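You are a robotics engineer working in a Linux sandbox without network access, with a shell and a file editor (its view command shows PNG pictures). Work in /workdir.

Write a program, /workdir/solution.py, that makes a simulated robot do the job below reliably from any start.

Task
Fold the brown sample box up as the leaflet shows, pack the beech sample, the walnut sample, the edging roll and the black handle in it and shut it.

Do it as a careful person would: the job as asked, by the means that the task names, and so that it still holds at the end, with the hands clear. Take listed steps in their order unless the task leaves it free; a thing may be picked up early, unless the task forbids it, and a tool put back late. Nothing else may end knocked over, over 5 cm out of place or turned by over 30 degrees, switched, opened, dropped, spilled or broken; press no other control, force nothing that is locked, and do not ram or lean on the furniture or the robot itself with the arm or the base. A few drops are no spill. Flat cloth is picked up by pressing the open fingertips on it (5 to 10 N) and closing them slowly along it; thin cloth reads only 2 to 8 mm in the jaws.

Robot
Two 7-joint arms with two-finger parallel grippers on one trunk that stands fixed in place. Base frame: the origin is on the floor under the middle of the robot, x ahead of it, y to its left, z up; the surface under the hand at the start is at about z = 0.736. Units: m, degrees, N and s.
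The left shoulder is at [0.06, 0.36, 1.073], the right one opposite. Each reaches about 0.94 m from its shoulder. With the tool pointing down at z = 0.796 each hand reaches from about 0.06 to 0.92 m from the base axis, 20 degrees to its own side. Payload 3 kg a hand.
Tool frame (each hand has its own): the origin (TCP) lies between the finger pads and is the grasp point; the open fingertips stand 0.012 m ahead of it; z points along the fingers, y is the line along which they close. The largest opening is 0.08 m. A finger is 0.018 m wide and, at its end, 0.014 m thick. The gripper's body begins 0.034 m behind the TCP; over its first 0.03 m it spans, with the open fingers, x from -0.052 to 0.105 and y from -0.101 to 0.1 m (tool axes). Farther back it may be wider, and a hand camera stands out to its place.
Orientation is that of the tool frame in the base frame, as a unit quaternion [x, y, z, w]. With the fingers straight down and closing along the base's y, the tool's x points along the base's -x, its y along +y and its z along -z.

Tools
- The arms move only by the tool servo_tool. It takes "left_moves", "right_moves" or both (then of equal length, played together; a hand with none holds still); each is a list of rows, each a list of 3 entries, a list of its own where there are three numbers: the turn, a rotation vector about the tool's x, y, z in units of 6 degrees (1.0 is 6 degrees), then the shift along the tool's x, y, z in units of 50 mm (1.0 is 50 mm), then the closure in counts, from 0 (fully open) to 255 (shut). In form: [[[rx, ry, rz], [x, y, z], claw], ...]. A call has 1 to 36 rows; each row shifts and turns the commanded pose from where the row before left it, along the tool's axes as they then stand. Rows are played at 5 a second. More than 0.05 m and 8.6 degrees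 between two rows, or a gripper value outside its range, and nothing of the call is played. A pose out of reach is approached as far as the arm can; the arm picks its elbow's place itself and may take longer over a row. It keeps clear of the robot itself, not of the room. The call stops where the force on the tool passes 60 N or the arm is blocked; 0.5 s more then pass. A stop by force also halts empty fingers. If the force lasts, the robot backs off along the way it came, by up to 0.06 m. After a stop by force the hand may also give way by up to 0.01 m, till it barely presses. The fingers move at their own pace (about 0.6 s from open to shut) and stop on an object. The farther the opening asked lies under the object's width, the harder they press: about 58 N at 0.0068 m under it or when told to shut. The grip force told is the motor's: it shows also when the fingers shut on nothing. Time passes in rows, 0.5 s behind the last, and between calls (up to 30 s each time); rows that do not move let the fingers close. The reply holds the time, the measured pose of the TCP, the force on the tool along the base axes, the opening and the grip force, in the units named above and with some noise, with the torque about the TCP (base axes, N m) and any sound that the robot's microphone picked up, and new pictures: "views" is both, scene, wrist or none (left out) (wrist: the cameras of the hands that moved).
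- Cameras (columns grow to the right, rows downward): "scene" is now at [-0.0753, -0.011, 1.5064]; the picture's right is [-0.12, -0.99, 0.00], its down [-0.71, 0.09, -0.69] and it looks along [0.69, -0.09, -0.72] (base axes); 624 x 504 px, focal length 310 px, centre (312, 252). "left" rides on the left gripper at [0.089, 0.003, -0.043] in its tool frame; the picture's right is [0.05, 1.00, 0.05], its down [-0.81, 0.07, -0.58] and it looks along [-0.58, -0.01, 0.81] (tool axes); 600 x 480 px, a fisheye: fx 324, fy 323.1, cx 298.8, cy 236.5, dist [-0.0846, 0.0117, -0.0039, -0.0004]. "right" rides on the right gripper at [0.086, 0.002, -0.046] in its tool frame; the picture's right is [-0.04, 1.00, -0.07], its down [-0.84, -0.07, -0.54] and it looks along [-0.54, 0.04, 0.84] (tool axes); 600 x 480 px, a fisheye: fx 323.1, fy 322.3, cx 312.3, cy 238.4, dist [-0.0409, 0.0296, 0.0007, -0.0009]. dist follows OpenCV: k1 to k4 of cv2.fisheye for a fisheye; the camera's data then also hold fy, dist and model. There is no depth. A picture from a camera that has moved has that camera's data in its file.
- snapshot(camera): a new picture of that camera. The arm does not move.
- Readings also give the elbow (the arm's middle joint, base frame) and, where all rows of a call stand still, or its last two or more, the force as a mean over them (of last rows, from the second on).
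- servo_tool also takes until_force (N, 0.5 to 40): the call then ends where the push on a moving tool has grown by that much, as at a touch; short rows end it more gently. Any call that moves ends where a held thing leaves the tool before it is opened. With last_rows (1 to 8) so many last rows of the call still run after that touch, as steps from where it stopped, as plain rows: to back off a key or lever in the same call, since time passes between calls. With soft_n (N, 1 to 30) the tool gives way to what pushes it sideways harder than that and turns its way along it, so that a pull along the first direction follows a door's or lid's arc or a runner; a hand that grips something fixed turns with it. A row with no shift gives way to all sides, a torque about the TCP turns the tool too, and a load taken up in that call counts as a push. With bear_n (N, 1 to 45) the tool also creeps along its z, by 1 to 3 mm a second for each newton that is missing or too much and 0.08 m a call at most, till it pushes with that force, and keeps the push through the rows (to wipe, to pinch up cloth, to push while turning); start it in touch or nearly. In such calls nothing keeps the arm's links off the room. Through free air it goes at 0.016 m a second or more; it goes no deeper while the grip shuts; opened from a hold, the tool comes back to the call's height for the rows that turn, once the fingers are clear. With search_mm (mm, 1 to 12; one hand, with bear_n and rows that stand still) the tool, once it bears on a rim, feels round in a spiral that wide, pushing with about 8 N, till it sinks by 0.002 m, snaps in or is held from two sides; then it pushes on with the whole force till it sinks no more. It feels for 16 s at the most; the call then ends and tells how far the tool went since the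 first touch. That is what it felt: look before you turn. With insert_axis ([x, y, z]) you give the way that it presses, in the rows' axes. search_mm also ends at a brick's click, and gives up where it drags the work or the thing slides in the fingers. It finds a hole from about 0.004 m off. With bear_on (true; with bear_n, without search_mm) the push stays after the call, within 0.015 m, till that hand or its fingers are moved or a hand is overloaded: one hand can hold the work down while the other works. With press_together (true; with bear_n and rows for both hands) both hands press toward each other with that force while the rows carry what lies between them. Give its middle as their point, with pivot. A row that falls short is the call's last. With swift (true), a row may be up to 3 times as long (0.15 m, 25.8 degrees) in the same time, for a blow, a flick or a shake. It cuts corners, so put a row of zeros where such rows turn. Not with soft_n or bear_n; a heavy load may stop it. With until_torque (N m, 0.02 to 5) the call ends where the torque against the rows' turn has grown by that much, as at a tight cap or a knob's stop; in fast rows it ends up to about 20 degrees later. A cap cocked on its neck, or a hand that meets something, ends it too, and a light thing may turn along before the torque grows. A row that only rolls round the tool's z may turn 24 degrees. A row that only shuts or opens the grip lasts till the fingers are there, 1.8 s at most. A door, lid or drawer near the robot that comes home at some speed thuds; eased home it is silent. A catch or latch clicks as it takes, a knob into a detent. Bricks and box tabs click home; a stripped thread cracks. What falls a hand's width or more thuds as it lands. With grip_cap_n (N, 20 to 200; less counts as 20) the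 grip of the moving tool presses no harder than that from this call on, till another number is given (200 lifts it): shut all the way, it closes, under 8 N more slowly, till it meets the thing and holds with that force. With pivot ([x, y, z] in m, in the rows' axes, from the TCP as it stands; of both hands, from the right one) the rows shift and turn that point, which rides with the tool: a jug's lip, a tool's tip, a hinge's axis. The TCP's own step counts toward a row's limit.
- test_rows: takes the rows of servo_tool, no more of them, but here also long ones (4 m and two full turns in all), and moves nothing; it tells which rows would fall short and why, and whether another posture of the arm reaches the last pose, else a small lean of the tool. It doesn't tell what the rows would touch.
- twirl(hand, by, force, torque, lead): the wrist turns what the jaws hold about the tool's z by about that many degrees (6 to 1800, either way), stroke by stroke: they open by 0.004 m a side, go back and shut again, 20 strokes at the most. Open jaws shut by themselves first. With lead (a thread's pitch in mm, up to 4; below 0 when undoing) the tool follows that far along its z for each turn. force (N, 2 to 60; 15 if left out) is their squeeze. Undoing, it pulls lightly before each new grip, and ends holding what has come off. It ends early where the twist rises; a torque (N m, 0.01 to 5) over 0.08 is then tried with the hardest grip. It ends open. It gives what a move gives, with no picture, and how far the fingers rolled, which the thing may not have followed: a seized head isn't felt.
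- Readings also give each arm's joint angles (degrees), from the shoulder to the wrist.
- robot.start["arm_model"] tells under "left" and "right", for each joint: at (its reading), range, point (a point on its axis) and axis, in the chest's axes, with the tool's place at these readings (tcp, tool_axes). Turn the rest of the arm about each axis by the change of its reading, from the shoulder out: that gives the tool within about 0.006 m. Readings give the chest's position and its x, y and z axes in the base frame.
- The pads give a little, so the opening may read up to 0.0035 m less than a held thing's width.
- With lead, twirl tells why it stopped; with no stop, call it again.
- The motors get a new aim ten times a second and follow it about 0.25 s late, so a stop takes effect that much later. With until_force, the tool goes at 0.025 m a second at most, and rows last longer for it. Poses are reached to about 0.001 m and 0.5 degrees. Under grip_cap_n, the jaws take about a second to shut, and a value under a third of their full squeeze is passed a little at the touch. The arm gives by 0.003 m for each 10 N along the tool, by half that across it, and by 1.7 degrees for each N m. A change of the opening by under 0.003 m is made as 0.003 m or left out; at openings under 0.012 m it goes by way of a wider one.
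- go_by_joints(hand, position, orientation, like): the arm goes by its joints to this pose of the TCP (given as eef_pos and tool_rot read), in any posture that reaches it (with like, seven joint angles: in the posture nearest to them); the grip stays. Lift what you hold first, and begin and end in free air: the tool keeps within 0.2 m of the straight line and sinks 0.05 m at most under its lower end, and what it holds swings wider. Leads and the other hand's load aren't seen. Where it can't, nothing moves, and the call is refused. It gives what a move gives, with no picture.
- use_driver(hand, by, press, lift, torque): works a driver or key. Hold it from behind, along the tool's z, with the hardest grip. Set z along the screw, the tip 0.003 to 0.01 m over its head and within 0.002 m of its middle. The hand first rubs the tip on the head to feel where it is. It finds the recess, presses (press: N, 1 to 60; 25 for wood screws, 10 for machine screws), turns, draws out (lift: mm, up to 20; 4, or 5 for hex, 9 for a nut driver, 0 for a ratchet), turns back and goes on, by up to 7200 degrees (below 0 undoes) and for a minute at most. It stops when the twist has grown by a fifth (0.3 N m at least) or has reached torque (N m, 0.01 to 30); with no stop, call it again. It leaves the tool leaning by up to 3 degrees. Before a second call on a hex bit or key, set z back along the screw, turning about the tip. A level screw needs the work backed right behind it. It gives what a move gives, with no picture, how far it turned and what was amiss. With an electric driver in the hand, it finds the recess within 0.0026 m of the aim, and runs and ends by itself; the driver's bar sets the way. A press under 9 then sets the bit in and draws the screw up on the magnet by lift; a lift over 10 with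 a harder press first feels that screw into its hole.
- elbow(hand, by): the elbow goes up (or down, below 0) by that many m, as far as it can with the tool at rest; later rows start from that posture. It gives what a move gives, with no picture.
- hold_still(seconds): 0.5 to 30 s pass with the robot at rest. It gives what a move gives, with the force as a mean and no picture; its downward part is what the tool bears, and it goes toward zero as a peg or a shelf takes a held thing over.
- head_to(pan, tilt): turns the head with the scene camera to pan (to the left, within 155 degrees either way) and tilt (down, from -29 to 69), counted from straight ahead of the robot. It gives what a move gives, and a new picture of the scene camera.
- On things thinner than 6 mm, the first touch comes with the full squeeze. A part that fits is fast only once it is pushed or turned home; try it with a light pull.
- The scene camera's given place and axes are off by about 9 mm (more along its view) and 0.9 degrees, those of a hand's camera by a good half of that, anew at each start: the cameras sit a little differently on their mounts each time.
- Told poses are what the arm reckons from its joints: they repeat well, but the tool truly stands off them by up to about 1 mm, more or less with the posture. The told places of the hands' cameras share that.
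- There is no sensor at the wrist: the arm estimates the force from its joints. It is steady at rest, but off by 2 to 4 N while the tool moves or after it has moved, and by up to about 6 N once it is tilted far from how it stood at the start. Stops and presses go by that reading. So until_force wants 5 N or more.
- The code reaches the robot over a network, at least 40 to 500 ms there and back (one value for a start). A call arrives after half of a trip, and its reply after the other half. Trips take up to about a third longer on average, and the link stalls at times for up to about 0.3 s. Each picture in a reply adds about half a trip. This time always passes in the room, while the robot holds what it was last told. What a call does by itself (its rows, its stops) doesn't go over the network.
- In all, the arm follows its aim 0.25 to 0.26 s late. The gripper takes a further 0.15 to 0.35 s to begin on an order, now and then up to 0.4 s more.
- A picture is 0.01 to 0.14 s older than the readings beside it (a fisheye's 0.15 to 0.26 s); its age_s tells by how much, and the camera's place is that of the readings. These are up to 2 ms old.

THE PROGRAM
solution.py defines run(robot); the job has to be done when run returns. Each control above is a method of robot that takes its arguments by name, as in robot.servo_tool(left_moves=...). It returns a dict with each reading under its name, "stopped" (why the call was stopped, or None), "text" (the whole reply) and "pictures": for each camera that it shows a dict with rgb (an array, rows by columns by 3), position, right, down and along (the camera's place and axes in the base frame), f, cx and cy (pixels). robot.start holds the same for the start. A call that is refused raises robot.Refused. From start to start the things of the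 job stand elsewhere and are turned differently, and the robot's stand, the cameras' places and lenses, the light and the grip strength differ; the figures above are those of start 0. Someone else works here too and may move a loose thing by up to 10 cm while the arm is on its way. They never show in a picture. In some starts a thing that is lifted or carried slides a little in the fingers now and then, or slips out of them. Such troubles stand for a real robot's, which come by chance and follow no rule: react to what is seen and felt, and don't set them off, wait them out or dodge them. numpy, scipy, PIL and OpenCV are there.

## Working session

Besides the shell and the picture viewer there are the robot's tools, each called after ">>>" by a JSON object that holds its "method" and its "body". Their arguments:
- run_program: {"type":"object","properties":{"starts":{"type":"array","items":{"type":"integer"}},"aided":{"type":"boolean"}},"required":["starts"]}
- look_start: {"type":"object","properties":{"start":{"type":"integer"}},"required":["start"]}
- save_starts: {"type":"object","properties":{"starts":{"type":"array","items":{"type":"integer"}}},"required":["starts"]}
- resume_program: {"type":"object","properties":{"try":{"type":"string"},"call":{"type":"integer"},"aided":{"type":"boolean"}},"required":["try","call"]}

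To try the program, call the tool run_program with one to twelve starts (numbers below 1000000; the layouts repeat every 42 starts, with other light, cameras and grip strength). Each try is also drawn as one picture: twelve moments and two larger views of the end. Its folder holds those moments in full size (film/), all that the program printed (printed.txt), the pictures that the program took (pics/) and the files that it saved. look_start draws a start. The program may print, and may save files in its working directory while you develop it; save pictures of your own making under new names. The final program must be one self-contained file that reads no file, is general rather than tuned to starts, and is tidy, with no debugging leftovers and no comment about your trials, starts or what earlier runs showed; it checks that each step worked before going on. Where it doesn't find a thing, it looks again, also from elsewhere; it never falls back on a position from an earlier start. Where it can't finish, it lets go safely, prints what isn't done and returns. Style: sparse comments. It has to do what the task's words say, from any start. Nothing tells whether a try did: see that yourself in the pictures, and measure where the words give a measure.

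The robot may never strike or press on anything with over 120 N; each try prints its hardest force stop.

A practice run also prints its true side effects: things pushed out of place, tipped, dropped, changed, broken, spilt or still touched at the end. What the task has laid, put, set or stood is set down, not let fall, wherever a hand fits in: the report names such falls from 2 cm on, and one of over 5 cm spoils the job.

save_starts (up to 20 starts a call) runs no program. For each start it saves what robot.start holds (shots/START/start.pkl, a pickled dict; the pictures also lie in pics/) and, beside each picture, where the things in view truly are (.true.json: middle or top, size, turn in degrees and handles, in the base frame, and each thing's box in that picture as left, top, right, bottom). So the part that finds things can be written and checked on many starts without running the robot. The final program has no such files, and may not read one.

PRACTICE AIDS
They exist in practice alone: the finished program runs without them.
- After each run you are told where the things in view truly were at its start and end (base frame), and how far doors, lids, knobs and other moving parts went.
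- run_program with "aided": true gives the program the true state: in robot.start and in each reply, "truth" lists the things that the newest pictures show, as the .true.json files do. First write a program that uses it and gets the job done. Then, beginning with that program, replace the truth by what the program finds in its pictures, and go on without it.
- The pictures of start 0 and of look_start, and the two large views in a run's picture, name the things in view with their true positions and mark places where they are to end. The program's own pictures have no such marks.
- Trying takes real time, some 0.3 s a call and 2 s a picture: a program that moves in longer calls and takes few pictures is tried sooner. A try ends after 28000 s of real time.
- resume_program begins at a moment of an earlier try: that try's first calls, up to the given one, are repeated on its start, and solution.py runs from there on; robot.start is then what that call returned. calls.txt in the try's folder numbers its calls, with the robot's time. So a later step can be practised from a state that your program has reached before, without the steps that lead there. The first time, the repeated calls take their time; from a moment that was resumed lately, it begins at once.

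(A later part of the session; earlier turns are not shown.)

```bash
cd /workdir && wc -l src/*.py && cat src/f_job.py
```

```text
  247 src/a_robot.py
   95 src/b_model.py
  286 src/c_vision.py
   89 src/d_items.py
  194 src/e_place.py
  749 src/f_job.py
  159 src/z_dev.py
 1819 total


SIDES_PLACE, FRONT_PLACE, WINGS_PLACE, LID_PLACE = (540, 110, 100), (500, 140, 128), (640, 100, 90), (550, 70, 10)
SLOTS = {'beech sample': (-10, 39, 273), 'walnut sample': (-1, -31, 272),
         'edging roll': (46, 22, 207), 'black handle': (-52, -19, 275)}
AJAR = {'back': 78, 'lid': 52, 'flap': 58}
SPRUNG_FRONT = {'front': 48, 'top': 55, 'inner': 45}
WING_Y = 238
DWELL = 7


def lid_point(back, lid, along, inward=0.0):
    (cb, sb), (c, s) = cs(back), cs(back + lid)
    return np.array([0, END_Y + WALL * cb + along * c - inward * s, CARD / 2 + WALL * sb + along * s + inward * c])


class Job(Workplace):
    # Holding and moving the box

    def hold(self, hand, spot, R, against=(0, 0), force=33, level=CARD):
        free = hand.force
        self.touch(hand, spot, R, level=level)
        hand.shift(-force / 3 * UP, step=4)
        felt = self.box[:3, :3].T @ hand.force
        deeper = np.clip((force - felt[2] + free[2]) / 2.5, -3, 19 - hand.give[2])
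        self.shift(hand, (*(felt[:2] + 3 * np.array(against)) / 3.5, -deeper), step=3)

    def pinch(self, s, y, azimuth, lean=0, z=30):
        hand, R = self.hands[s], down(azimuth, lean)
        hand.move(self.at((s * 90, y, 80), R, 50), self.at((s * 90, y, 62), R, 50), step=20)
        self.require(hand.lower(*self.at((s * 88, y, z), R)), 'the fingers did not pass the side wall')
        hand.move(self.at((s * SIDE_X, y, z), R, 25))
        hand.grip(0, grip_cap_n=30, may_stop=True)
        self.require(1 < hand.gap < 6, 'the side wall is not between the fingers')

    def let_go(self, hand, height=90):
        hand.grip(50, may_stop=True)
        self.rise(hand, height)

    def carry(self, place):
        hand, first, last = self.right, self.box, self.on_bench(*place)
        grasp = inverse(first) @ hand.aim
        count = 1 + int(max(abs(place[2] - self.yaw) / 4, np.linalg.norm(last[:3, 3] - first[:3, 3]) / 15))
        hand.move(*[(pose(UP) @ blend(first, last, k / count) @ grasp, None) for k in range(1, count + 1)],
                  may_stop=True)
        reached = hand.aim @ inverse(grasp)
        self.box = self.on_bench(*reached[:2, 3], heading(reached))

    def place_box(self, place):
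        right, goal = self.right, self.on_bench(*place)
        for _ in range(4):
            if np.linalg.norm(self.box[:3, 3] - goal[:3, 3]) < 20 and abs(self.yaw - place[2]) < 5:
                return
            azimuth, y = (90, 30) if min(self.yaw, place[2]) > 75 else (270, -30)
            y, lean = (y, 10) if place is SIDES_PLACE else (0, 0)
            self.rest(self.left)
            right.travel(*self.at((-70, y, 130), down(azimuth, lean), 80))
            self.look(right)
            self.pinch(-1, y, azimuth, lean)
            if self.folds['side', 1] < 45:
                self.carry(self.first_place())
            self.carry(place)
            self.let_go(right)
            right.travel(*self.at((-50, y, 130), down(azimuth), 80))
            self.look(right)
        raise Failed('the box could not be moved into place')

    def first_place(self):
        return (np.interp(self.yaw, (60, 100, 145), (580, 540, 500)),
                np.interp(self.yaw, (20, 70, 110, 145), (150, 110, 110, 130)), self.yaw)

    def front_place(self):
        """Where the front wall is folded, drawn back if the left hand would meet the leaflet's stand."""
        x, y, yaw = FRONT_PLACE
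        T = self.on_bench(x, y, yaw) @ pose((-18, -209, 13), rx(20) @ down(0), TIP)
        return x - max(0, 15 - self.stand.distance(apply(T, BODY_POINTS))), y, yaw

    def first_fold(self):
        """Where along the first side the right hand works and how it is turned; where and how the left holds."""
        if self.yaw > 90:
            return 50, 90, (55, -22), down(-30, 15)
        if self.yaw > 40:
            return -50, 90 if self.yaw > 75 else 270, (55, 28), down(30, 15)
        return -50, 270, (52, 68), down(60, 15)

    def slide_blank(self):
        """Draws the blank nearer under the fingertips if the first fold is out of reach."""
        left = self.left
        for _ in range(10):
            self.hover(left, apply(self.box, (0, 30, 0)), 180, 150)
            self.look(left)
            along, azimuth, spot, R = self.first_fold()
            side = self.hinge(('side', -1), along, azimuth)
            holds = [self.at((*spot, z), R)[0] for z in (0, 130)]
            if (left.reaches(*holds) and self.right.reaches(side(65, 0)[0], side(0, 0)[0], side(-45, 0, 15)[0])
                    and self.stand.distance(apply(holds[0], BODY_POINTS)) > 8):
                return
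            way = self.on_bench(*self.first_place())[:3, 3] - self.box[:3, 3]
            self.hold(left, (0, 30), down(180 - self.yaw, 10), force=22)
            left.shift(way * min(1, 60 / np.linalg.norm(way)), step=4)
            self.rise(left, 40)
        raise Failed('the blank lies out of reach')

    # Folding

    def hinge(self, name, along, azimuth):
        """Gives waypoints for the shut fingers' inner edge: (out from the crease, up, roll outward)."""
        _, crease, direction, _ = PANELS[name]
        frame = pose((crease[0] or along, crease[1] or along, 0), rz(direction))
        tip = (0, -14 * np.sign(cs(azimuth - direction)[1]), 12)
        R = down(azimuth - direction)
        return lambda out, up, roll=0: (self.box @ frame @ pose((out, 0, up), ry(roll) @ R, tip), 0)

    def lever(self, hand, name, spot, width, squeeze):
        """Lifts a flat panel's edge by the friction of a fingertip pressed against it."""
        outward = self.box[:3, :3] @ rz(PANELS[name][2])[:, 0]
        hand.move(spot(width + 10, 25), spot(width + 10, 8), step=25)
        hand.move(spot(width + 10, -2), step=1.2)
        bench = self.height(hand)
        hand.move(spot(width + 10, bench), spot(width + 7, bench), step=1.5)
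        free, reach = hand.force @ outward, width - 2
        for _ in range(6):
            hand.move(spot(reach, bench - 0.3), step=3)
            give = hand.give @ outward
            pressed = (give + (hand.force @ outward - free) / 3.4) / 2
            if pressed > squeeze:
                break
            reach = max(width - 16, reach - squeeze - 0.9 + max(pressed, 0))
        crease, radius = reach + give - width, width - give

        def arc(angle, extra=0):
            c, s = cs(angle)
            return spot(crease + (radius + extra) * c + CARD * s, bench - 1.2 + (radius + extra) * s, 0.15 * angle)

        hand.move(*[arc(angle) for angle in range(6, 49, 6)], *[arc(48)] * 12)
        hand.move(arc(36, 2), arc(26, 6), spot(crease + width + 6, 12, 8))
        if pressed > squeeze / 2:
            self.box = pose(np.clip(crease, -5, 5) * outward) @ self.box

    def fold_over(self, hand, spot, width, top):
        """Pushes a lifted panel on to the angle `top` and keeps it there while the crease sets."""
        def push(angle):
            c, s = cs(angle)
            roll = np.interp(angle, (20, 50, 95, 125, 160), (14, 22, 26, 24, 17))
            return spot((width - 10) * c + 1.5 * s, 1.5 + (width - 10) * s - 1.5 * c, roll)

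        hand.move(spot(width + 4, 6, 10), spot(width - 6, 7, 12), *map(push, np.linspace(20, top - 12, 9)), step=6)
        hand.move(push(top), step=3)
        self.rig.wait(DWELL)
        hand.move(*map(push, np.linspace(top, top / 2, 5)), step=10)
        hand.move(spot(40, 40, 25), spot(45, 80, 10), spot(42, 110, 10))

    def stand_up(self, hand, name, along, azimuth, width, top, least):
        middle = self.hinge(name, {'side': along / 5, 'wing': WING_Y}.get(name[0], along), azimuth)
        spot = self.hinge(name, along, azimuth)
        hand.travel(*spot(width + 10, 110))
        if self.folds[name]:
            self.measure_fold(self.view(hand), name)
        for squeeze in (3.5, 4.5):
            if self.folds[name] < 22:
                self.lever(hand, name, middle, width, squeeze)
            self.folds[name] = 0.57 * top
            self.fold_over(hand, spot, width, top)
            if self.measure_fold(self.view(hand), name) > least:
                return
        raise Failed('a panel does not stand up')

    def fold_side(self, s):
        if s < 0:
            self.slide_blank()
            along, azimuth, spot, R = self.first_fold()
        else:
            self.place_box(SIDES_PLACE)
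            along, azimuth, spot, R = -52, 90, (-40, 35), down(150)
        holder = self.hands[-s]
        holder.travel(*self.at((*spot, 130), R, 80))
        self.look(holder)
        self.hold(holder, spot, R, (s, 0))
        self.stand_up(self.hands[s], ('side', s), along, azimuth, WALL, 161, 78)
        self.folds['ear', s, 1] = self.folds['ear', s, -1] = -26
        self.shift(self.hands[s], (s * 60, 0, 0))
        self.rise(holder, 100)

    def fold_ear(self, s, e):
        hand, outward, top = self.hands[s], np.array([0.0, e, 0.0]), 153 + 3 * e
        c, sn = cs(86)
        upward, inward = np.array([s * c, 0, sn]), np.array([-s * sn, 0, c])

        def push(angle, up, roll, jaw, off=0, radius=43):
            c, sn = cs(angle)
            behind = 1.5 + off + 7 * abs(c) + 9 * abs(sn)
            point = (s * SIDE_X, e * EAR_Y, 1.5) + up * upward + radius * (c * outward + sn * inward)
            return self.at(point + behind * (sn * outward - c * inward), ry(s * roll) @ down(90), jaw,
                           (0, -s * (jaw / 2 + 7), 12))

        def over(angle, up=25):
            return push(angle, up, 5, 52, radius=40)

        self.place_box(SIDES_PLACE)
        self.part_hands()
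        self.rig.move({other: other.route(*self.at((side * 160, side * s * e * 90, 120), down(90), 50))
                       for side, other in self.hands.items()})
        self.left.settle()
        self.right.settle()
        self.look(self.hands[s * e])
        self.pinch(-s, -e * 45, 90)
        hand.move(push(-30, 85, 19, 0, 10), push(-30, 21, 19, 0, 10), step=20)
        hand.move(*[push(angle, 21, 19, 0) for angle in range(-30, 81, 10)])
        hand.move(push(88, 24, 8, 0), push(88, 24, 6, 26), *[push(88, 24, 5, 52)] * 2)
        hand.move(*map(over, np.linspace(100, top, 6)))
        self.rig.wait(DWELL)
        hand.move(*map(over, np.linspace(top, 60, 6)), over(60, 100))
        self.folds['ear', s, e] = 90
        self.let_go(self.hands[-s])
        self.part_hands()
        self.shift(self.hands[-s], (-s * 130, 0, 0))
        hand.move(self.at((s * 50, 10 + 35 * e, 130), down(90), 80))
        self.look(hand, ('side', s), ('ear', s, e))
        self.require(self.folds['ear', s, e] > 70, 'the ear does not stay in')

    def part_hands(self):
        paths = {}
        for s, hand in self.hands.items():
            way = max(0, 170 - s * apply(inverse(self.box), hand.aim[:3, 3])[0])
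            paths[hand] = [(pose(s * way * self.box[:3, 0]) @ hand.aim, None)]
        self.rig.move(paths)

    def astride(self, y, z, roll, width, jaw=None):
        """The left fingers either side of the front wall, the outer one's tip at y and z."""
        return self.at((30, y, z), rx(roll) @ down(0), width if jaw is None else jaw, (0, width / 2, 12))

    def raise_front(self):
        """Lifts the box to get the left fingers under the front panels, then rolls these over the ears."""
        left, right = self.left, self.right
        holding = right.aim

        def outer(x, y, z, roll, jaw):
            return self.at((x, y, z), rx(roll) @ down(0), jaw, (0, -jaw / 2 - 14, 12))

        def lift(by):
            return pose(self.box[:3, :3] @ (0.08 * max(by, 0), 0, by)) @ holding, None

        def wall(angle):
            radius, (c, s) = np.interp(angle, (15, 40, 60, 90), (93, 91, 91, 92)), cs(angle)
            return outer(np.interp(angle, (30, 90), (-18, 30)), -END_Y - radius * c, radius * s,
                         min(30, 0.4 * angle + 17), np.interp(angle, (45, 85), (0, 44)))

        def rim(angle):
            c, s = cs(angle)
            return outer(30, -83 + 42 * s - 1.5 * c, 50.4 + 42 * c + 1.5 * s, 30, 44)

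        self.rig.move({left: [outer(-18, -195, 60, 20, 0), outer(-18, -195, 13, 20, 0)], right: [lift(0), lift(40)]},
                      step=15)
        left.move(outer(-18, -178, 13, 20, 0), step=5)
        self.rig.move({left: [outer(-18, -173, 22, 22, 0)], right: [lift(-4)]}, step=5)
        self.require(right.give[2] < 12, 'the box slid in the fingers')
        left.move(*map(wall, range(15, 86, 5)))
        left.move(*map(rim, range(6, 61, 6)))

    def lock_front(self):
        """Squeezes the inner wall against the ears and presses its tabs into their slots. True if they click."""
        left, clicks = self.left, self.rig.clicks
        for step in ((-88, 38, 30, 44), (-86, 32, 26, 44), (-86, 30, 18, 44), (-86, 28, 10, 39), (-85, 26, 0, 34),
                     (-84, 20, 0, 28), (-84, 7, -3, 28), (-83, 11, -3, 28)):
            left.move(self.astride(*step), step=6, swing=4, grip_cap_n=200)
            if left.give[2] > 9:
                return False
        for _ in range(16):
            left.move(*[self.astride(-83, 11, -1, width, 0) for width in np.linspace(left.gap - 8, 10, 8)],
                      may_stop=True)
            self.rig.wait(3)
            if left.gap < 10.2:
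                break
            left.move(self.astride(-83, 11, -1, left.gap + 6), may_stop=True)
        if not 4 < left.gap < 10.2:
            return False
        left.move(*[self.astride(-83, 10, 0, 10, 0)] * 3, grip_cap_n=20, may_stop=True)
        for z in (0, -4, -7, -10):
            left.move(self.astride(-83, z, 0, 10, 0), step=1.5, may_stop=True)
            if left.force[2] > 38:
                break
        self.rig.wait(2)
        left.grip(40, may_stop=True)
        self.rise(left, 80)
        self.hold(left, (15, -113), down(0), level=WALL + CARD)
        self.rig.wait(1)
        self.rise(left, 80)
        return self.rig.clicks > clicks

    def fold_front(self):
        left, right = self.left, self.right
        self.place_box(self.front_place())
        right.travel(*self.at((-80, 45, 110), down(90, 20)))
        self.pinch(-1, 45, 90, 20)
        left.travel(*self.at((40, -200, 120), down(0), 80))
        self.look(left)
        if self.folds['front']:
            left.move(*[self.astride(y, z, 30, 44) for y, z in ((-180, 100), (-180, 44), (-97, 44))], step=8)
        else:
            self.raise_front()
        if not self.lock_front():
            if left.gap > 4:
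                self.folds.update(SPRUNG_FRONT)
            left.grip(70, may_stop=True)
            self.rise(left)
            raise Failed('the tabs did not click home')
        self.folds.update({name: 90 for wall in ('front', ('side', 1), ('side', -1)) for name in carried_by(wall)})
        left.move(self.astride(-83, 130, 0, 10, 80))
        self.look(left)
        self.rest(left)
< truncated lines 320-454 >
...rasp, self.above(item.frame @ grasp)):
                return grasp, jaw
        return None

    @staticmethod
    def above(T):
        return pose(30 * UP) @ T @ pose((0, 0, -70))

    def work_zone(self):
        """Distance map (5 mm cells from x = 0, y = -700) to all that the box and the fingers will sweep."""
        outline = np.array([(*corner, 0) for panel in PANELS.values() for corner in panel[3]])
        stops = [self.box] + [self.on_bench(*place) for place in
                              (self.first_place(), SIDES_PLACE, self.front_place(), WINGS_PLACE, LID_PLACE)]
        along = self.first_fold()[0]
        shapes = [apply(stops[0], [(-175, along - 12, 0), (-175, along + 12, 0), (0, along, 0)]),
                  apply(stops[4], [(-163, WING_Y - 12, 0), (-163, WING_Y + 36, 0), (0, WING_Y, 0)])]
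        for leg, (first, last) in enumerate(zip(stops, stops[1:])):
            shape = outline if leg < 3 else np.maximum(outline, (-200, -85, 0))
            shapes += [apply(blend(first, last, share), shape) for share in np.linspace(0, 1, 16)]
        free = np.ones((280, 240), np.uint8)
        for shape in shapes:
            cv2.fillConvexPoly(free, cv2.convexHull(np.round((shape[:, :2] + (0, 700)) / 5).astype(np.int32)), 0)
        distance = 5 * cv2.distanceTransform(free, cv2.DIST_L2, 5)
        return lambda points: map_coordinates(distance, [(points[:, 1] + 700) / 5, points[:, 0] / 5], order=1).min()

    def parking(self, hand, name, grasp, zone):
        item, options = self.items[name], []
        rightmost = min([-185] + [other.place[1] for other in self.items.values()])
        fingers = apply(grasp, gripper_points(min(80, item.size[0] + 12)))
        twist = heading(grasp)
        for x in range(440, 790, 20):
            for y in np.arange(-80, rightmost - 1, -15):
                for azimuth in 180 - hand.side * np.arange(0, 226 if hand is self.left else 181, 45):
                    spot = Block(self.on_bench(x, y, azimuth - twist), item.size)
                    points = spot.points()
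                    if zone(points) < 22:
                        continue
                    room = min(clearance(points, self.obstacles(name)) - 8,
                               clearance(apply(spot.frame, fingers), self.obstacles(name)))
                    if room > 4:
                        way = np.linalg.norm(spot.place - item.place)
                        turned = abs(azimuth - wrap(heading(item.frame @ grasp), hand.mid_azimuth))
                        options.append((way + turned / 3 + 6 * max(0, 30 - room), spot))
        for _, spot in sorted(options, key=lambda option: option[0]):
            upright = pose(spot.place + (25, 0, 0), down(250), TIP)
            if hand.reaches(spot.frame @ grasp) and self.right.reaches(upright):
                return spot
        return None

    def pick(self, hand, name, leans=(0,)):
        """Takes an item, looking at it from above and once more from close by. Gives the grasp."""
        for _ in range(6):
            plan = self.best_grasp(hand, name, leans)
            self.require(plan, f'the {name} cannot be reached')
            before = self.items[name]
            self.rest(self.hands[-hand.side])
            self.rise(hand, 110)
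            hand.travel(self.above(before.frame @ plan[0]), 80)
            self.find_item(hand, name)
            plan = self.best_grasp(hand, name, leans)
            if not plan or np.linalg.norm(self.above(self.items[name].frame @ plan[0])[:3, 3] - hand.aim[:3, 3]) > 60:
                continue
            item, (grasp, jaw) = self.items[name], plan
            T = item.frame @ grasp
            hand.move(*hand.route(self.above(T)), (T @ pose((0, 0, -26)), None), step=20)
            if self.sees_item(hand, name) and np.linalg.norm(self.items[name].place - item.place) < 9:
                self.items[name] = item
                hand.grip(jaw)
                if not hand.lower(T):
                    hand.move((self.above(T), None))
                    self.find_items(self.loose_items())
                    continue
                hand.grip(0, grip_cap_n=30, may_stop=True)
                if hand.gap > 4:
                    hand.picked_at = T
                    return grasp
                hand.grip(jaw)
            hand.move((self.above(T), None))
        raise Failed(f'the {name} could not be taken')

    def put(self, hand, T, lift):
        """Carries what the hand holds at that height over the bench and sets it down at T."""
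        hand.move((pose(UP * (hand.picked_at[2, 3] + lift - hand.aim[2, 3])) @ hand.aim, None), step=15)
        hand.move(*hand.route(pose(UP * (hand.aim[2, 3] - T[2, 3])) @ T), step=25)
        self.require(hand.gap > 4, 'the item slipped from the fingers')
        hand.move((pose(22 * UP) @ T, None), step=12)
        self.release(hand, T)
        self.rise(hand, 100)

    def release(self, hand, T):
        """Sets the item down, then shuts the jaws just above it: one that clings to a pad is felt and wiped off."""
        for wipe in (0, 3, 4, 4, 4, 4):
            hand.lower(pose(-0.5 * UP) @ T)
            hand.grip(min(80, hand.gap + 9), may_stop=True)
            clear = pose(18 * UP) @ hand.aim
            if wipe:
                hand.lower(pose(-wipe * UP) @ hand.aim)
            hand.move((clear, None), (clear, None), step=9)
            hand.grip(0, may_stop=True)
            if hand.gap < 4:
                hand.picked_at = None
                return
        raise Failed('the item clings to the fingers')

    def clear_bench(self, names=ITEMS):
        """Sets aside what lies in the way of the folding, or too far off or hemmed in for an upright grasp."""
        zone, leans = self.work_zone(), (0, 12, 18, -15, -25, -35, -42)

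        def can_move(hand, name):
            plan = self.best_grasp(hand, name, leans)
            return plan and self.parking(hand, name, plan[0], zone)

        for _ in range(8):
            todo = [name for name in names if not self.best_grasp(self.right, name)
                    or self.folds['back'] < 20 and zone(self.items[name].points()) < 12]
            beside = [other for other in self.loose_items()
                      if any(self.items[name].distance(self.items[other].points()) < 30 for name in todo)]
            jobs = (job for group in (todo, beside) for job in product((self.right, self.left), group))
            hand, name = next((job for job in jobs if can_move(*job)), (None, None))
            if name is None:
                break
            grasp = self.pick(hand, name, leans)
            spot = self.parking(hand, name, grasp, zone)
            self.require(spot, f'there is no room for the {name}')
            self.put(hand, spot.frame @ grasp, 68 if self.folds['side', -1] > 20 else 32)
            self.items[name] = spot
            hand.grip(80)
            self.find_item(hand, name)
        self.require(not todo, f'the {" and the ".join(todo)} could not be set aside')
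        self.rest(self.right)

    def room_in_box(self, name):
        """How far an item keeps from the back wall and from where the wings and the flap will be."""
        item = self.items[name]
        points = circle(item.place, item.size[0] / 2) if name == 'edging roll' else item.points()
        return np.min((75, 73) - np.abs(apply(inverse(self.box), points)[:, :2] - (0, 5)))

    def loose_items(self):
        return [name for name in self.items if self.room_in_box(name) < -14]

    def pack(self, name):
        hand = self.right
        self.place_box(LID_PLACE)
        if not self.best_grasp(hand, name):
            if name not in self.loose_items():
                return
            self.clear_bench([name])
        grasp = self.pick(hand, name)
        x, y, azimuth = SLOTS[name]
        spot = self.box @ pose((x, y, CARD), rz(azimuth - heading(grasp)))
        self.put(hand, spot @ grasp, 68)
        self.items[name] = Block(spot, self.items[name].size)
        hand.travel(*self.at((0, 10, 130), down(270), 80))
        self.look(hand)
        self.find_item(hand, name)
        self.require(self.room_in_box(name) > -2, f'the {name} does not lie clear inside the box')

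    # Shutting

    def behind_lid(self, back, lid, roll, along, jaw=0):
        """The left fingers under the lid: by their shanks while it is low, then by their tips."""
        R = rx(-roll) @ down(180)
        if back + lid + roll < 90:
            point = lid_point(back, lid, 155, -1.5) + (155 - along) * R[:, 2]
        else:
            point = lid_point(back, lid, along, -1.5)
        return self.at(point, R, jaw, (0, -13 - jaw / 2, 12))

    def lid_swing(self, back, jaw=0):
        return self.behind_lid(back, 0, np.interp(back, (25, 40), (50, 58)),
                               np.interp(back, (25, 45, 90), (140, 120, 85)), jaw)

    def shut(self):
        left, right = self.left, self.right

        def cradle(angle):
            """The open left jaws astride the lid's crease: one finger on the back wall, one on the lid."""
            c, s = cs(180 - angle)
            roll = 180 - angle + np.degrees(np.arcsin((12.3 * c - 1.5 * s) / 80))
            return self.at((0, END_Y + 1.5, 40), rx(-roll) @ down(180), 80, (0, 40, 12))

        def tuck(angle, flap, radius=31, off=1.5):
            c, s = cs(flap)
            point = lid_point(90, angle - 90, FLAP_Y - LID_Y) + (0, radius * c + off * s, radius * s - off * c)
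            return self.at(point, down(270, 25), 0, (-9, 0, 12))

        if self.folds['lid'] < 10:
            self.place_box(LID_PLACE)
        right.travel(*self.at((0, -130, 130), down(270, 40), 60))
        self.hold(right, (0, -79), down(270, 40), force=12, level=WALL + CARD)
        left.settle()
        self.folds.update(AJAR)
        left.move(self.at((0, 340, 110), rx(-45) @ down(180), 0),
                  *[self.lid_swing(back, np.interp(back, (40, 80), (0, 80))) for back in range(25, 91, 5)])
        left.move(*[self.behind_lid(90, lid, 58, 84, 80) for lid in range(5, 31, 5)])
        left.move(*map(cradle, (125, 130, 135, 139)), step=6)
        self.rig.wait(3)
        self.shift(right, (0, 0, 8))
        right.move(self.at((0, -150, 90), down(270, 35), 0), self.at((0, -150, 165), down(270, 25)))
        left.move(*map(cradle, (144, 150, 157)), step=4)
        right.move(tuck(147, 200, off=12), tuck(157, 200, off=12), step=12)
        right.move(*[tuck(157, flap) for flap in (210, 220, 230, 240, 250, 258, 266)], step=4)
        for angle, flap, radius in ((160, 269, 31), (163, 271, 29), (166, 272, 22), (169, 272, 15)):
            self.rig.move({left: [cradle(angle)], right: [tuck(angle, flap, radius)]}, step=3)
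            self.require(left.give[2] < 5, 'the lid jams')
        self.shift(right, (0, -30, 15))
        left.move(cradle(175), cradle(180), step=3)
        self.require(left.give[2] < 6, 'something keeps the lid up')
        self.rig.wait(DWELL)
        self.shift(left, (0, 10, 25))
        self.rest(left)
        right.travel(*self.at((0, -110, 130), down(270, 10), 80))
        self.rig.wait(5)
        self.require(self.is_shut(right), 'the lid does not stay shut')
        self.rest(right)

    def is_shut(self, hand):
        """Whether the lid lies level and hides all that is in the box."""
        self.folds.update(back=90, lid=90, flap=90)
        contours = self.look(hand).contours
        sides = np.concatenate([trace([(x, 220), (x, FLAP_Y)], 0, 4) for x in (-83.4, 83.4)])
        lids = [self.box @ panel_frames({**self.folds, 'lid': angle})['lid'] for angle in range(88, 93)]
        level = any(agreement(contours, moved(lid, sides)).sum() > 0.3 * len(sides) for lid in lids)
        face = contours.project(apply(self.box, shell((-70, 70), (-55, -12), (WALL, WALL + CARD), 1.5)))
        if level and np.linalg.norm(sample(smooth(contours.field, 2), face), axis=1).mean() < 0.07:
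            return True
        self.folds.update(AJAR)
        return False

    # The whole job

    def stand_back(self):
        """Sets down what is held, lets go of the box and takes both hands away."""
        for hand in sorted((self.left, self.right), key=self.height, reverse=True):
            with suppress(Failed):
                if hand.picked_at is not None and hand.gap > 4:
                    self.put(hand, hand.picked_at, max(25, hand.aim[2, 3] - hand.picked_at[2, 3]))
            hand.picked_at = None
            with suppress(Failed):
                if hand.gap > hand.jaw + 1.5:
                    hand.grip(min(80, hand.gap + 25), may_stop=True)
                hand.move((hand.aim @ pose((0, 0, -50)), None), step=15)
            with suppress(Failed):
                self.rest(hand)
            hand.settle()

    def take_stock(self):
        """After a failure: finds the box again, and clears away any item that has come into its way."""
        try:
            self.hover(self.right, self.box[:3, 3], 250, 230)
            self.look(self.right)
        except Failed:
            self.rest(self.right)
            self.find_box()
            self.hover(self.right, self.box[:3, 3], 250, 230)
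            self.look(self.right)
        if self.folds['back'] < 20:
            try:
                self.find_items(ITEMS)
                self.clear_bench()
            except Failed:
                self.stand_back()
        self.rest(self.right)

    def steps(self):
        yield 'finding the things', self.survey
        yield 'making room', self.clear_bench
        for s in (-1, 1):
            yield 'folding the sides', partial(self.fold_side, s)
        for s, e in ((-1, -1), (1, 1), (-1, 1), (1, -1)):
            yield 'folding the ears', partial(self.fold_ear, s, e)
        yield 'folding the front wall', self.fold_front
        yield 'folding the back wall', self.fold_back
        for s in (-1, 1):
            yield 'folding the lid wings', partial(self.fold_wing, s)
        yield 'folding the lid flap', self.fold_flap
        for name in SLOTS:
            yield f'packing the {name}', partial(self.pack, name)
        yield 'shutting the box', self.shut

    def attempt(self, step):
        """Tries a step up to five times. Gives what went wrong last, or None once it has worked."""
        problem = None
        for _ in range(5):
            try:
                if problem and step != self.survey:
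                    self.take_stock()
                step()
                return None
            except (Failed, ValueError) as failure:
                problem = str(failure)
                self.stand_back()
        return problem


def run(robot):
    job = Job(robot)
    steps = list(job.steps())
    for index, (name, step) in enumerate(steps):
        problem = job.attempt(step)
        if problem:
            remaining = dict.fromkeys(title for title, _ in steps[index:])
            print(f'Stopped while {name}: {problem}. Not done: {", ".join(remaining)}.')
            return
    print('The box is folded, packed and shut.')
```

```bash
cd /workdir && cat src/a_robot.py src/b_model.py
```

```text
"""Folds the sample box, packs the four samples into it and shuts it.

Lengths are in mm and angles in degrees. The box frame has its origin on the bench under the middle
of the base, y toward the lid and z up.
"""
from contextlib import suppress
from copy import copy
from functools import cached_property, lru_cache, partial
from itertools import product

import cv2
import numpy as np
from scipy.ndimage import map_coordinates, maximum_filter
from scipy.optimize import least_squares
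from scipy.spatial.transform import Rotation

TIP = (0, 0, 12)
UP = np.array([0.0, 0.0, 1.0])


class Failed(Exception):
    pass


def cs(angle):
    return np.cos(np.radians(angle)), np.sin(np.radians(angle))


def turn(vector):
    return cv2.Rodrigues(np.radians(np.asarray(vector, float)))[0]


def turn_vector(R):
    return Rotation.from_matrix(R).as_rotvec(degrees=True)


def rx(angle):
    return turn((angle, 0, 0))


def ry(angle):
    return turn((0, angle, 0))


def rz(angle):
    return turn((0, 0, angle))


def wrap(angle, middle=0.0, period=360.0):
    return (angle - middle + period / 2) % period - period / 2 + middle


def down(azimuth, lean=0, roll=0):
    """Tool down with its camera toward azimuth; the body leans that way and rolls to the left of it."""
    return rz(azimuth) @ rx(-roll) @ ry(lean) @ np.diag([1.0, -1.0, -1.0])


def pose(point=(0, 0, 0), R=np.eye(3), at=(0, 0, 0)):
    """The pose with rotation R that brings its own point `at` to `point`."""
    T = np.eye(4)
    T[:3, :3] = R
    T[:3, 3] = np.asarray(point, float) - R @ np.asarray(at, float)
    return T


def apply(T, points):
    return np.asarray(points, float) @ T[:3, :3].T + T[:3, 3]


def inverse(T):
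    return pose((0, 0, 0), T[:3, :3].T, T[:3, 3])


def heading(T):
    return np.degrees(np.arctan2(T[1, 0], T[0, 0]))


def blend(A, B, share):
    R = A[:3, :3] @ turn(share * turn_vector(A[:3, :3].T @ B[:3, :3]))
    return pose(A[:3, 3] + share * (B[:3, 3] - A[:3, 3]), R)


class Hand:
    """One arm. A path is a list of (pose, opening); an opening of None keeps the jaws as they are."""

    def __init__(self, rig, name):
        self.rig, self.name = rig, name
        self.side = 1 if name == 'left' else -1
        self.model = {key: np.array(value, float) for key, value in rig.arm_model[name].items()}
        self.mid_azimuth = 110 if name == 'left' else 250
        self.mount = np.eye(4)
        self.card_colour = None
        self.picked_at = None
        self.aim, self.jaw = self.pose, self.gap

    @property
    def pose(self):
        reply = self.rig.reply
        R = Rotation.from_quat(reply[self.name + '_tool_rot']).as_matrix()
        return pose(1000 * np.array(reply[self.name + '_eef_pos']), R)

    @property
    def force(self):
        return np.array(self.rig.reply[self.name + '_force'])

    @property
    def gap(self):
        return 1000 * self.rig.reply[self.name + '_finger_gap']

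    @property
    def joints(self):
        return np.array(self.rig.reply[self.name + '_joint angles'])

    @property
    def give(self):
        return apply(self.pose, TIP) - apply(self.aim, TIP)

    def forward(self, joints):
        model, T = self.model, self.rig.chest
        points, axes = [], []
        for point, axis, angle in zip(1000 * model['point'], model['axis'], joints - model['at']):
            points.append(apply(T, point))
            axes.append(T[:3, :3] @ axis)
            T = T @ pose(point, turn(axis * angle / np.linalg.norm(axis)), point)
        return T @ pose(1000 * model['tcp'], model['tool_axes'].T), np.array(points), np.array(axes)

    def posture(self, T):
        """Joint angles for T with the elbow up and a little outward, or None if it is out of reach."""
        low, high = self.model['range'].T
        low, high = low + (3, 3, 3, 38, 3, 3, 3), high - 3
        way = T[:3, 3] - apply(self.rig.chest, 1000 * self.model['point'][0])
        bearing = np.degrees(np.arctan2(way[1], way[0]))
        wrist = -self.side * (bearing + 180 - wrap(heading(T), self.mid_azimuth))
        for swivel in (np.interp(np.hypot(*way[:2]), (400, 580), (15, 35)), 10, -10):
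            joints = np.clip([-self.side * bearing - swivel, 35, swivel, 110, 0, 35, wrist], low, high)
            for _ in range(30):
                now, points, axes = self.forward(joints)
                error = np.r_[T[:3, 3] - now[:3, 3], 4 * turn_vector(T[:3, :3] @ now[:3, :3].T)]
                if np.linalg.norm(error) < 0.5:
                    return joints
                J = np.c_[np.radians(np.cross(axes, now[:3, 3] - points)), 4 * axes].T
                J[:, 2] = 0
                step = J.T @ np.linalg.solve(J @ J.T + 0.05 * np.eye(6), error)
                joints = np.clip(joints + step * min(1, 15 / np.abs(step).max()), low, high)
        return None

    def reaches(self, *poses):
        return all(self.posture(T) is not None for T in poses)

    def move(self, *path, **options):
        return self.rig.move({self: path}, **options)

    def shift(self, by, jaw=None, **options):
        return self.move((pose(by) @ self.aim, jaw), **options)

    def grip(self, jaw, **options):
        return self.move((self.aim, jaw), **options)

    def lower(self, T, jaw=None):
        """Goes to T gently. False if something is in the way."""
        stopped = self.move((T, jaw), step=4, until_force=10, may_stop=True)
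        return not stopped and self.give[2] < 3

    def route(self, T, jaw=None):
        """A straight path to T that turns the wrist the way its range allows."""
        first, last = (wrap(heading(P), self.mid_azimuth) for P in (self.aim, T))
        A, B = (pose(P[:3, 3], rz(-heading(P)) @ P[:3, :3]) for P in (self.aim, T))
        path = []
        for share in np.linspace(0, 1, 2 + int(abs(last - first) / 60))[1:]:
            P = blend(A, B, share)
            path.append((pose(P[:3, 3], rz(first + share * (last - first)) @ P[:3, :3]), jaw))
        return path

    def travel(self, T, jaw=None):
        self.move(*self.route(T, jaw))
        self.settle()

    def settle(self):
        """In free air: brings the elbow clear of the bench and the other arm, and the tool onto its aim."""
        joints = self.posture(self.aim)
        if joints is None:
            return
        elbow_way = self.forward(joints)[1][3] - self.forward(self.joints)[1][3]
        if np.linalg.norm(elbow_way) > 45 or np.linalg.norm(self.give) > 1.8:
            with suppress(Failed):
                self.rig.call('go_by_joints', hand=self.name, position=(self.aim[:3, 3] / 1000).tolist(),
                              orientation=Rotation.from_matrix(self.aim[:3, :3]).as_quat().tolist(),
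                              like=joints.tolist())


class Rig:
    def __init__(self, robot):
        self.robot, self.reply = robot, robot.start
        self.arm_model = robot.start['arm_model']
        self.chest = pose(1000 * np.array(self.reply['chest position']), np.array(self.reply['chest axes']).T)
        self.left, self.right = Hand(self, 'left'), Hand(self, 'right')
        self.clicks = 0

    def call(self, tool, **arguments):
        try:
            reply = getattr(self.robot, tool)(**arguments)
        except self.robot.Refused as refusal:
            raise Failed(f'{tool} was refused: {refusal}') from None
        if 'left_eef_pos' in reply:
            self.reply = reply
        self.clicks += sum(line.count('click') for line in reply['text'].splitlines() if 'heard' in line)
        return reply

    def wait(self, seconds):
        self.call('hold_still', seconds=seconds)

    def move(self, paths, step=45.0, swing=8.0, may_stop=False, **options):
        """Plays the hands' paths together, waypoint by waypoint. Returns why it stopped, if it did."""
        rows = {hand: [] for hand in paths}
        for index in range(max(map(len, paths.values()))):
            goals = {hand: path[min(index, len(path) - 1)] for hand, path in paths.items()}
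            changes = {hand: inverse(hand.aim) @ goals[hand][0] for hand in paths}
            turns = {hand: turn_vector(changes[hand][:3, :3]) for hand in paths}
            count = max(max(np.linalg.norm(changes[hand][:3, 3]) / step, np.linalg.norm(turns[hand]) / swing)
                        for hand in paths)
            count = max(1, int(np.ceil(count - 1e-6)))
            for hand, (goal, jaw) in goals.items():
                hand.aim, hand.jaw = goal, hand.jaw if jaw is None else jaw
                closure = int(round(np.clip(255 * (1 - hand.jaw / 80), 0, 255)))
                for row in range(count):
                    shift = turn(turns[hand] * row / count).T @ changes[hand][:3, 3] / count
                    rows[hand].append([(turns[hand] / count / 6).tolist(), (shift / 50).tolist(), closure])
        stopped = None
        try:
            for first in range(0, len(next(iter(rows.values()))), 36):
                moves = {hand.name + '_moves': rows[hand][first:first + 36] for hand in paths}
                reply = self.call('servo_tool', **moves, **options)
                stopped = reply['stopped']
                if stopped and may_stop:
                    break
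                if stopped:
                    raise Failed(f'a move was stopped: {stopped}')
            if not stopped and any(np.linalg.norm(hand.give) > 22 for hand in paths):
                raise Failed('a hand fell short of its aim')
        except Failed:
            for hand in paths:
                hand.aim = hand.pose
            raise
        for hand in paths:
            if stopped or hand.name + ' hand out of reach' in reply['text']:
                hand.aim = hand.pose
        return stopped


CARD = 3.0
WALL = 49.2
SIDE_X, EAR_Y, END_Y, WING_X, LID_Y, FLAP_Y = 86.5, 78.2, 81.6, 81.9, 130.8, 284.1


def mirrored(half):
    return half + [(-x, y) for x, y in reversed(half)]


def cut_blank():
    """Panel: (parent, a point of its crease, the direction it points in, outline), all lying flat."""
    panels = {
        'base': (None, (0, 0), 0, mirrored([(SIDE_X, -END_Y), (SIDE_X, END_Y)])),
        'front': ('base', (0, -END_Y), -90, mirrored([(88.3, -END_Y), (88.3, -130.5)])),
        'top': ('front', (0, -130.5), -90, mirrored([(84.5, -130.5), (84.5, -137.4)])),
        'inner': ('top', (0, -137.4), -90, mirrored([(83.8, -137.4), (81, -183.5), (65, -183.5), (65, -186.7),
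                                                     (31, -186.7), (31, -183.5)])),
        'back': ('base', (0, END_Y), 90, mirrored([(87, END_Y), (87, LID_Y)])),
        'lid': ('back', (0, LID_Y), 90, mirrored([(WING_X, LID_Y), (WING_X, FLAP_Y)])),
        'flap': ('lid', (0, FLAP_Y), 90, mirrored([(78, FLAP_Y), (66.4, 325.5)])),
    }
    wing = [(WING_X, 137), (90, 138.9), (100, 145.6), (110, 158), (123.6, 182), (123.6, 261.7), (WING_X, 278.3)]
    ears = {e: [(90.5, EAR_Y), (90.5, end), (123.8, end), (133.8, end - 20), (133.8, EAR_Y)]
            for e, end in ((-1, 136.7), (1, 134.6))}
    for s in (1, -1):
        side = [(SIDE_X, -EAR_Y), (SIDE_X + WALL, -EAR_Y), (SIDE_X + WALL, EAR_Y), (SIDE_X, EAR_Y)]
        panels['side', s] = ('base', (s * SIDE_X, 0), 90 - 90 * s, [(s * x, y) for x, y in side])
        panels['wing', s] = ('lid', (s * WING_X, 0), 90 - 90 * s, [(s * x, y) for x, y in wing])
        for e in (1, -1):
            panels['ear', s, e] = (('side', s), (0, e * EAR_Y), 90 * e, [(s * x, e * y) for x, y in ears[e]])
    return panels


PANELS = cut_blank()


def carried_by(name):
    return [name] + [child for other, panel in PANELS.items() if panel[0] == name for child in carried_by(other)]


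def panel_frames(folds):
    frames = {None: np.eye(4)}
    for name, (parent, crease, direction, _) in PANELS.items():
        c, s = cs(direction)
        pivot = (*crease, CARD / 2)
        frames[name] = frames[parent] @ pose(pivot, turn(folds[name] * np.array([s, -c, 0])), pivot)
    return frames


def shell(x, y, z, spacing=9):
    axes = [np.linspace(a, b, 2 + int(abs(b - a) / spacing)) for a, b in (x, y, z)]
    grid = np.stack(np.meshgrid(*axes, indexing='ij'), -1)
    outer = np.ones(grid.shape[:3], bool)
    outer[1:-1, 1:-1, 1:-1] = False
    return grid[outer]


BODY = [((-22, 22), (-101, 101), (-100, -34)), ((-32, 32), (-60, 60), (-100, -45)),
        ((-52, -20), (-28, 28), (-95, -45)), ((-48, 48), (-48, 48), (-260, -100))]
BRACKET = [((70, 105), (-22, 22), (-72, -42)), ((30, 85), (-15, 15), (-100, -70))]
BODY_POINTS = np.concatenate([shell(*block, spacing=16) for block in BODY + BRACKET])


def finger_blocks(jaw):
    blocks = [((-9, 9), (jaw / 2, jaw / 2 + 14), (-14, 12)), ((-10, 10), (jaw / 2, jaw / 2 + 26), (-34, -14))]
    return blocks + [(x, (-y[1], -y[0]), z) for x, y, z in blocks]


def gripper_points(jaw):
    return np.concatenate([BODY_POINTS] + [shell(*block) for block in finger_blocks(jaw)])


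class Block:
    """A thing on the bench: a frame under its middle with x along it, and its length, width and height."""

    def __init__(self, frame, size):
        self.frame, self.size = frame, np.array(size, float)

    @property
    def place(self):
        return self.frame[:3, 3]

    def points(self):
        length, width, height = self.size
        return apply(self.frame, shell((-length / 2, length / 2), (-width / 2, width / 2), (0, height), 12))

    def distance(self, points):
        excess = np.abs(apply(inverse(self.frame), points) - UP * self.size / 2) - self.size / 2
        return (np.linalg.norm(np.maximum(excess, 0), axis=-1) + np.minimum(excess.max(-1), 0)).min(-1)


def clearance(points, blocks):
    return np.min([block.distance(points) for block in blocks], axis=0)
```

```bash
cd /workdir && sed -n 316,460p src/f_job.py
```

```text
        lid = self.box @ panel_frames({**self.folds, **folds})['lid']
        crease = lid @ pose((x, y or WING_Y, CARD / 2), rz(direction) @ ry(90 - angle))
        return crease @ pose((aside, 0, radius), down(90) if y else down(90 - direction, 20), TIP), jaw

    def look_at_lid(self, hand, *changed):
        self.rise(hand, 230)
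        hand.travel(*self.at((40 * hand.side, 140, 230), down(90 - 90 * hand.side), 80))
        self.look(hand, 'back', *changed)

    def fold_back(self):
        """Tips the box to get a left finger under the lid's edge, then swings the back wall up with the lid."""
        left, right = self.left, self.right
        self.place_box(WINGS_PLACE)
        right.travel(*self.at((-70, 0, 130), down(90), 80))
        self.look(right)
        self.pinch(-1, -50, 90, z=33)
        holding, edge = right.aim, apply(self.box, (0, -83, 0))

        def tipped(angle, waypoint):
            return pose(edge, turn(angle * self.box[:3, 0]), edge) @ waypoint[0], waypoint[1]

        def under(angle, back, lid, radius=14, aside=-12):
            return tipped(angle, self.straddle(('wing', 1), 25, 60, radius, aside, back=back, lid=lid))

        left.travel(*self.at((190, 200, 170), down(90), 60))
        right.move(*[tipped(angle, (holding, None)) for angle in range(4, 29, 4)])
        left.move(under(28, -14, 0, 70, 0), under(28, -14, 0, 14, 0), under(28, -3, 0), step=15)
        shares = np.linspace(0, 1, 9)[1:]
        self.rig.move({right: [tipped(28 - 28 * u, (holding, None)) for u in shares],
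                       left: [under(28 - 28 * u, 43 * u - 3, 12 * u) for u in shares]}, step=5)
        self.require(right.give[2] < 8, 'the box slid in the fingers')
        right.shift(-3 * UP)
        left.move(*[under(0, back, 14) for back in range(45, 91, 5)])
        self.rig.wait(DWELL)
        self.folds['back'] = 42
        left.move(*[under(0, back, 0) for back in range(90, 35, -6)], under(0, 36, 0, 80))
        self.let_go(right, 130)
        self.shift(right, (-130, 0, 0))
        self.look_at_lid(left)
        self.require(self.folds['back'] > 28, 'the back wall does not stay up')

    def turn_up(self, hand, name, top):
        """Takes a wing or the flap loosely between the jaws and turns it about its crease."""
        slot, first = partial(self.straddle, name), max(35, self.folds[name])
        hand.travel(*slot(first, 80, 110))
        hand.move(slot(first, 80, 50), slot(first, 80, 18), step=12)
        hand.grip(8)
        hand.move(*[slot(angle, 8, 22) for angle in np.linspace(first, top, 16)])
        self.rig.wait(DWELL)
        self.folds[name] = 0.55 * top
        hand.move(*[slot(angle, 8, 22) for angle in np.linspace(top, self.folds[name], 8)])
        hand.grip(34)
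        hand.move(slot(self.folds[name], 34, 75), step=12)

    def fold_wing(self, s):
        hand, holder, name = self.hands[s], self.hands[-s], ('wing', s)
        over = partial(self.straddle, name, 10)
        self.place_box(WINGS_PLACE)
        self.part_hands()
        holder.travel(*self.at((-s * 170, -79, 230), down(90), 60))
        self.hold(holder, (0, -79), down(90), force=25, level=WALL + CARD)
        self.look_at_lid(hand, name)
        if self.folds[name] < 50:
            self.turn_up(hand, name, 112)
        for jaw in (19, 16):
            hand.travel(*self.straddle(name, 40, 34, 75))
            hand.move(over(34, 45), step=15)
            hand.move(over(34, 0, -6), over(34, -24, -7), step=4)
            hand.grip(jaw)
            self.rig.wait(DWELL)
            self.folds[name] = 90
            hand.grip(34, may_stop=True)
            hand.move(over(34, 0, -6), over(34, 45), step=8)
            self.look_at_lid(hand, name)
            if self.folds[name] > 85:
                break
        self.rise(holder)
        self.require(self.folds[name] > 80, 'the wing does not stay in')

    def fold_flap(self):
        left, right = self.left, self.right
        self.place_box(LID_PLACE)
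        for _ in range(3):
            right.travel(*self.at((0, 10, 130), down(270), 80))
            self.look(right, 'back', 'flap')
            if self.folds['flap'] > 45:
                return
            right.travel(*self.at((0, -130, 130), down(270, 40), 60))
            self.hold(right, (0, -79), down(270, 40), force=18, level=WALL + CARD)
            self.turn_up(left, 'flap', 112)
            self.rise(left, 260)
            self.rest(left)
            self.rise(right)
        raise Failed('the flap does not stay in')

    # Packing

    def obstacles(self, name):
        blocks = [self.stand] + [item for other, item in self.items.items() if other != name]
        if self.folds['front'] > 45:
            walls = [(SIDE_X, 0, 4, 166), (-SIDE_X, 0, 4, 166), (0, -EAR_Y, 176, 10), (0, EAR_Y, 176, 4)]
            blocks += [Block(self.box @ pose((x, y, 0)), (length, width, 50)) for x, y, length, width in walls]
            blocks.append(Block(self.box @ pose((0, END_Y, 0), rx(self.folds['back']), (0, -165, 0)), (170, 170, 45)))
        return blocks

    def grasps(self, name, leans):
        """Yields (cost, pose in the item's frame, opening, width) for the ways to take an item."""
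        length, width, height = self.items[name].size
        sides = [(0, width), (180, width)] + [(90, length), (270, length)] * bool(any(leans) and length < 70)
        skews = (0, 20, -20, 40, -40)[:1 if not any(leans) else 5 if name == 'black handle' else 3]
        ways = [(side + skew, (span + 18 * abs(cs(skew)[1])) / cs(skew)[0], abs(skew) / 2 + (span - width) / 2)
                for (side, span), skew in product(sides, skews)]
        if name == 'edging roll':
            ways = [(azimuth, width, 0) for azimuth in range(0, 360, 20)]
        for (azimuth, span, cost), lean, spare in product(ways, leans, (30, 14)):
            for short in (0, 10) if lean < -20 and name != 'edging roll' else (0,):
                grasp = pose((0, 0, 0.36 * height), down(azimuth, lean), (9 * np.sign(lean), 0, 12))
                grasp[:2, 3] -= apply(grasp, (0, 0, 6))[:2] + short * np.array(cs(90 * round(azimuth / 90)))
                yield cost + abs(lean) / 2 + (spare < 20) * 4 + short, grasp, min(80, span + spare)

    def best_grasp(self, hand, name, leans=(0,)):
        item, options = self.items[name], []
        for cost, grasp, jaw in self.grasps(name, leans):
            T = item.frame @ grasp
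            room = clearance(apply(T, gripper_points(jaw)), self.obstacles(name))
            twist = abs(wrap(heading(T) - hand.mid_azimuth))
            if room > 1 and twist < 140:
                options.append((cost + 2 * max(0, 12 - room) + twist / 40, grasp, jaw))
        for _, grasp, jaw in sorted(options, key=lambda option: option[0]):
            if hand.reaches(item.frame @ grasp, self.above(item.frame @ grasp)):
                return grasp, jaw
        return None

    @staticmethod
    def above(T):
        return pose(30 * UP) @ T @ pose((0, 0, -70))

    def work_zone(self):
        """Distance map (5 mm cells from x = 0, y = -700) to all that the box and the fingers will sweep."""
        outline = np.array([(*corner, 0) for panel in PANELS.values() for corner in panel[3]])
        stops = [self.box] + [self.on_bench(*place) for place in
                              (self.first_place(), SIDES_PLACE, self.front_place(), WINGS_PLACE, LID_PLACE)]
        along = self.first_fold()[0]
        shapes = [apply(stops[0], [(-175, along - 12, 0), (-175, along + 12, 0), (0, along, 0)]),
                  apply(stops[4], [(-163, WING_Y - 12, 0), (-163, WING_Y + 36, 0), (0, WING_Y, 0)])]
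```

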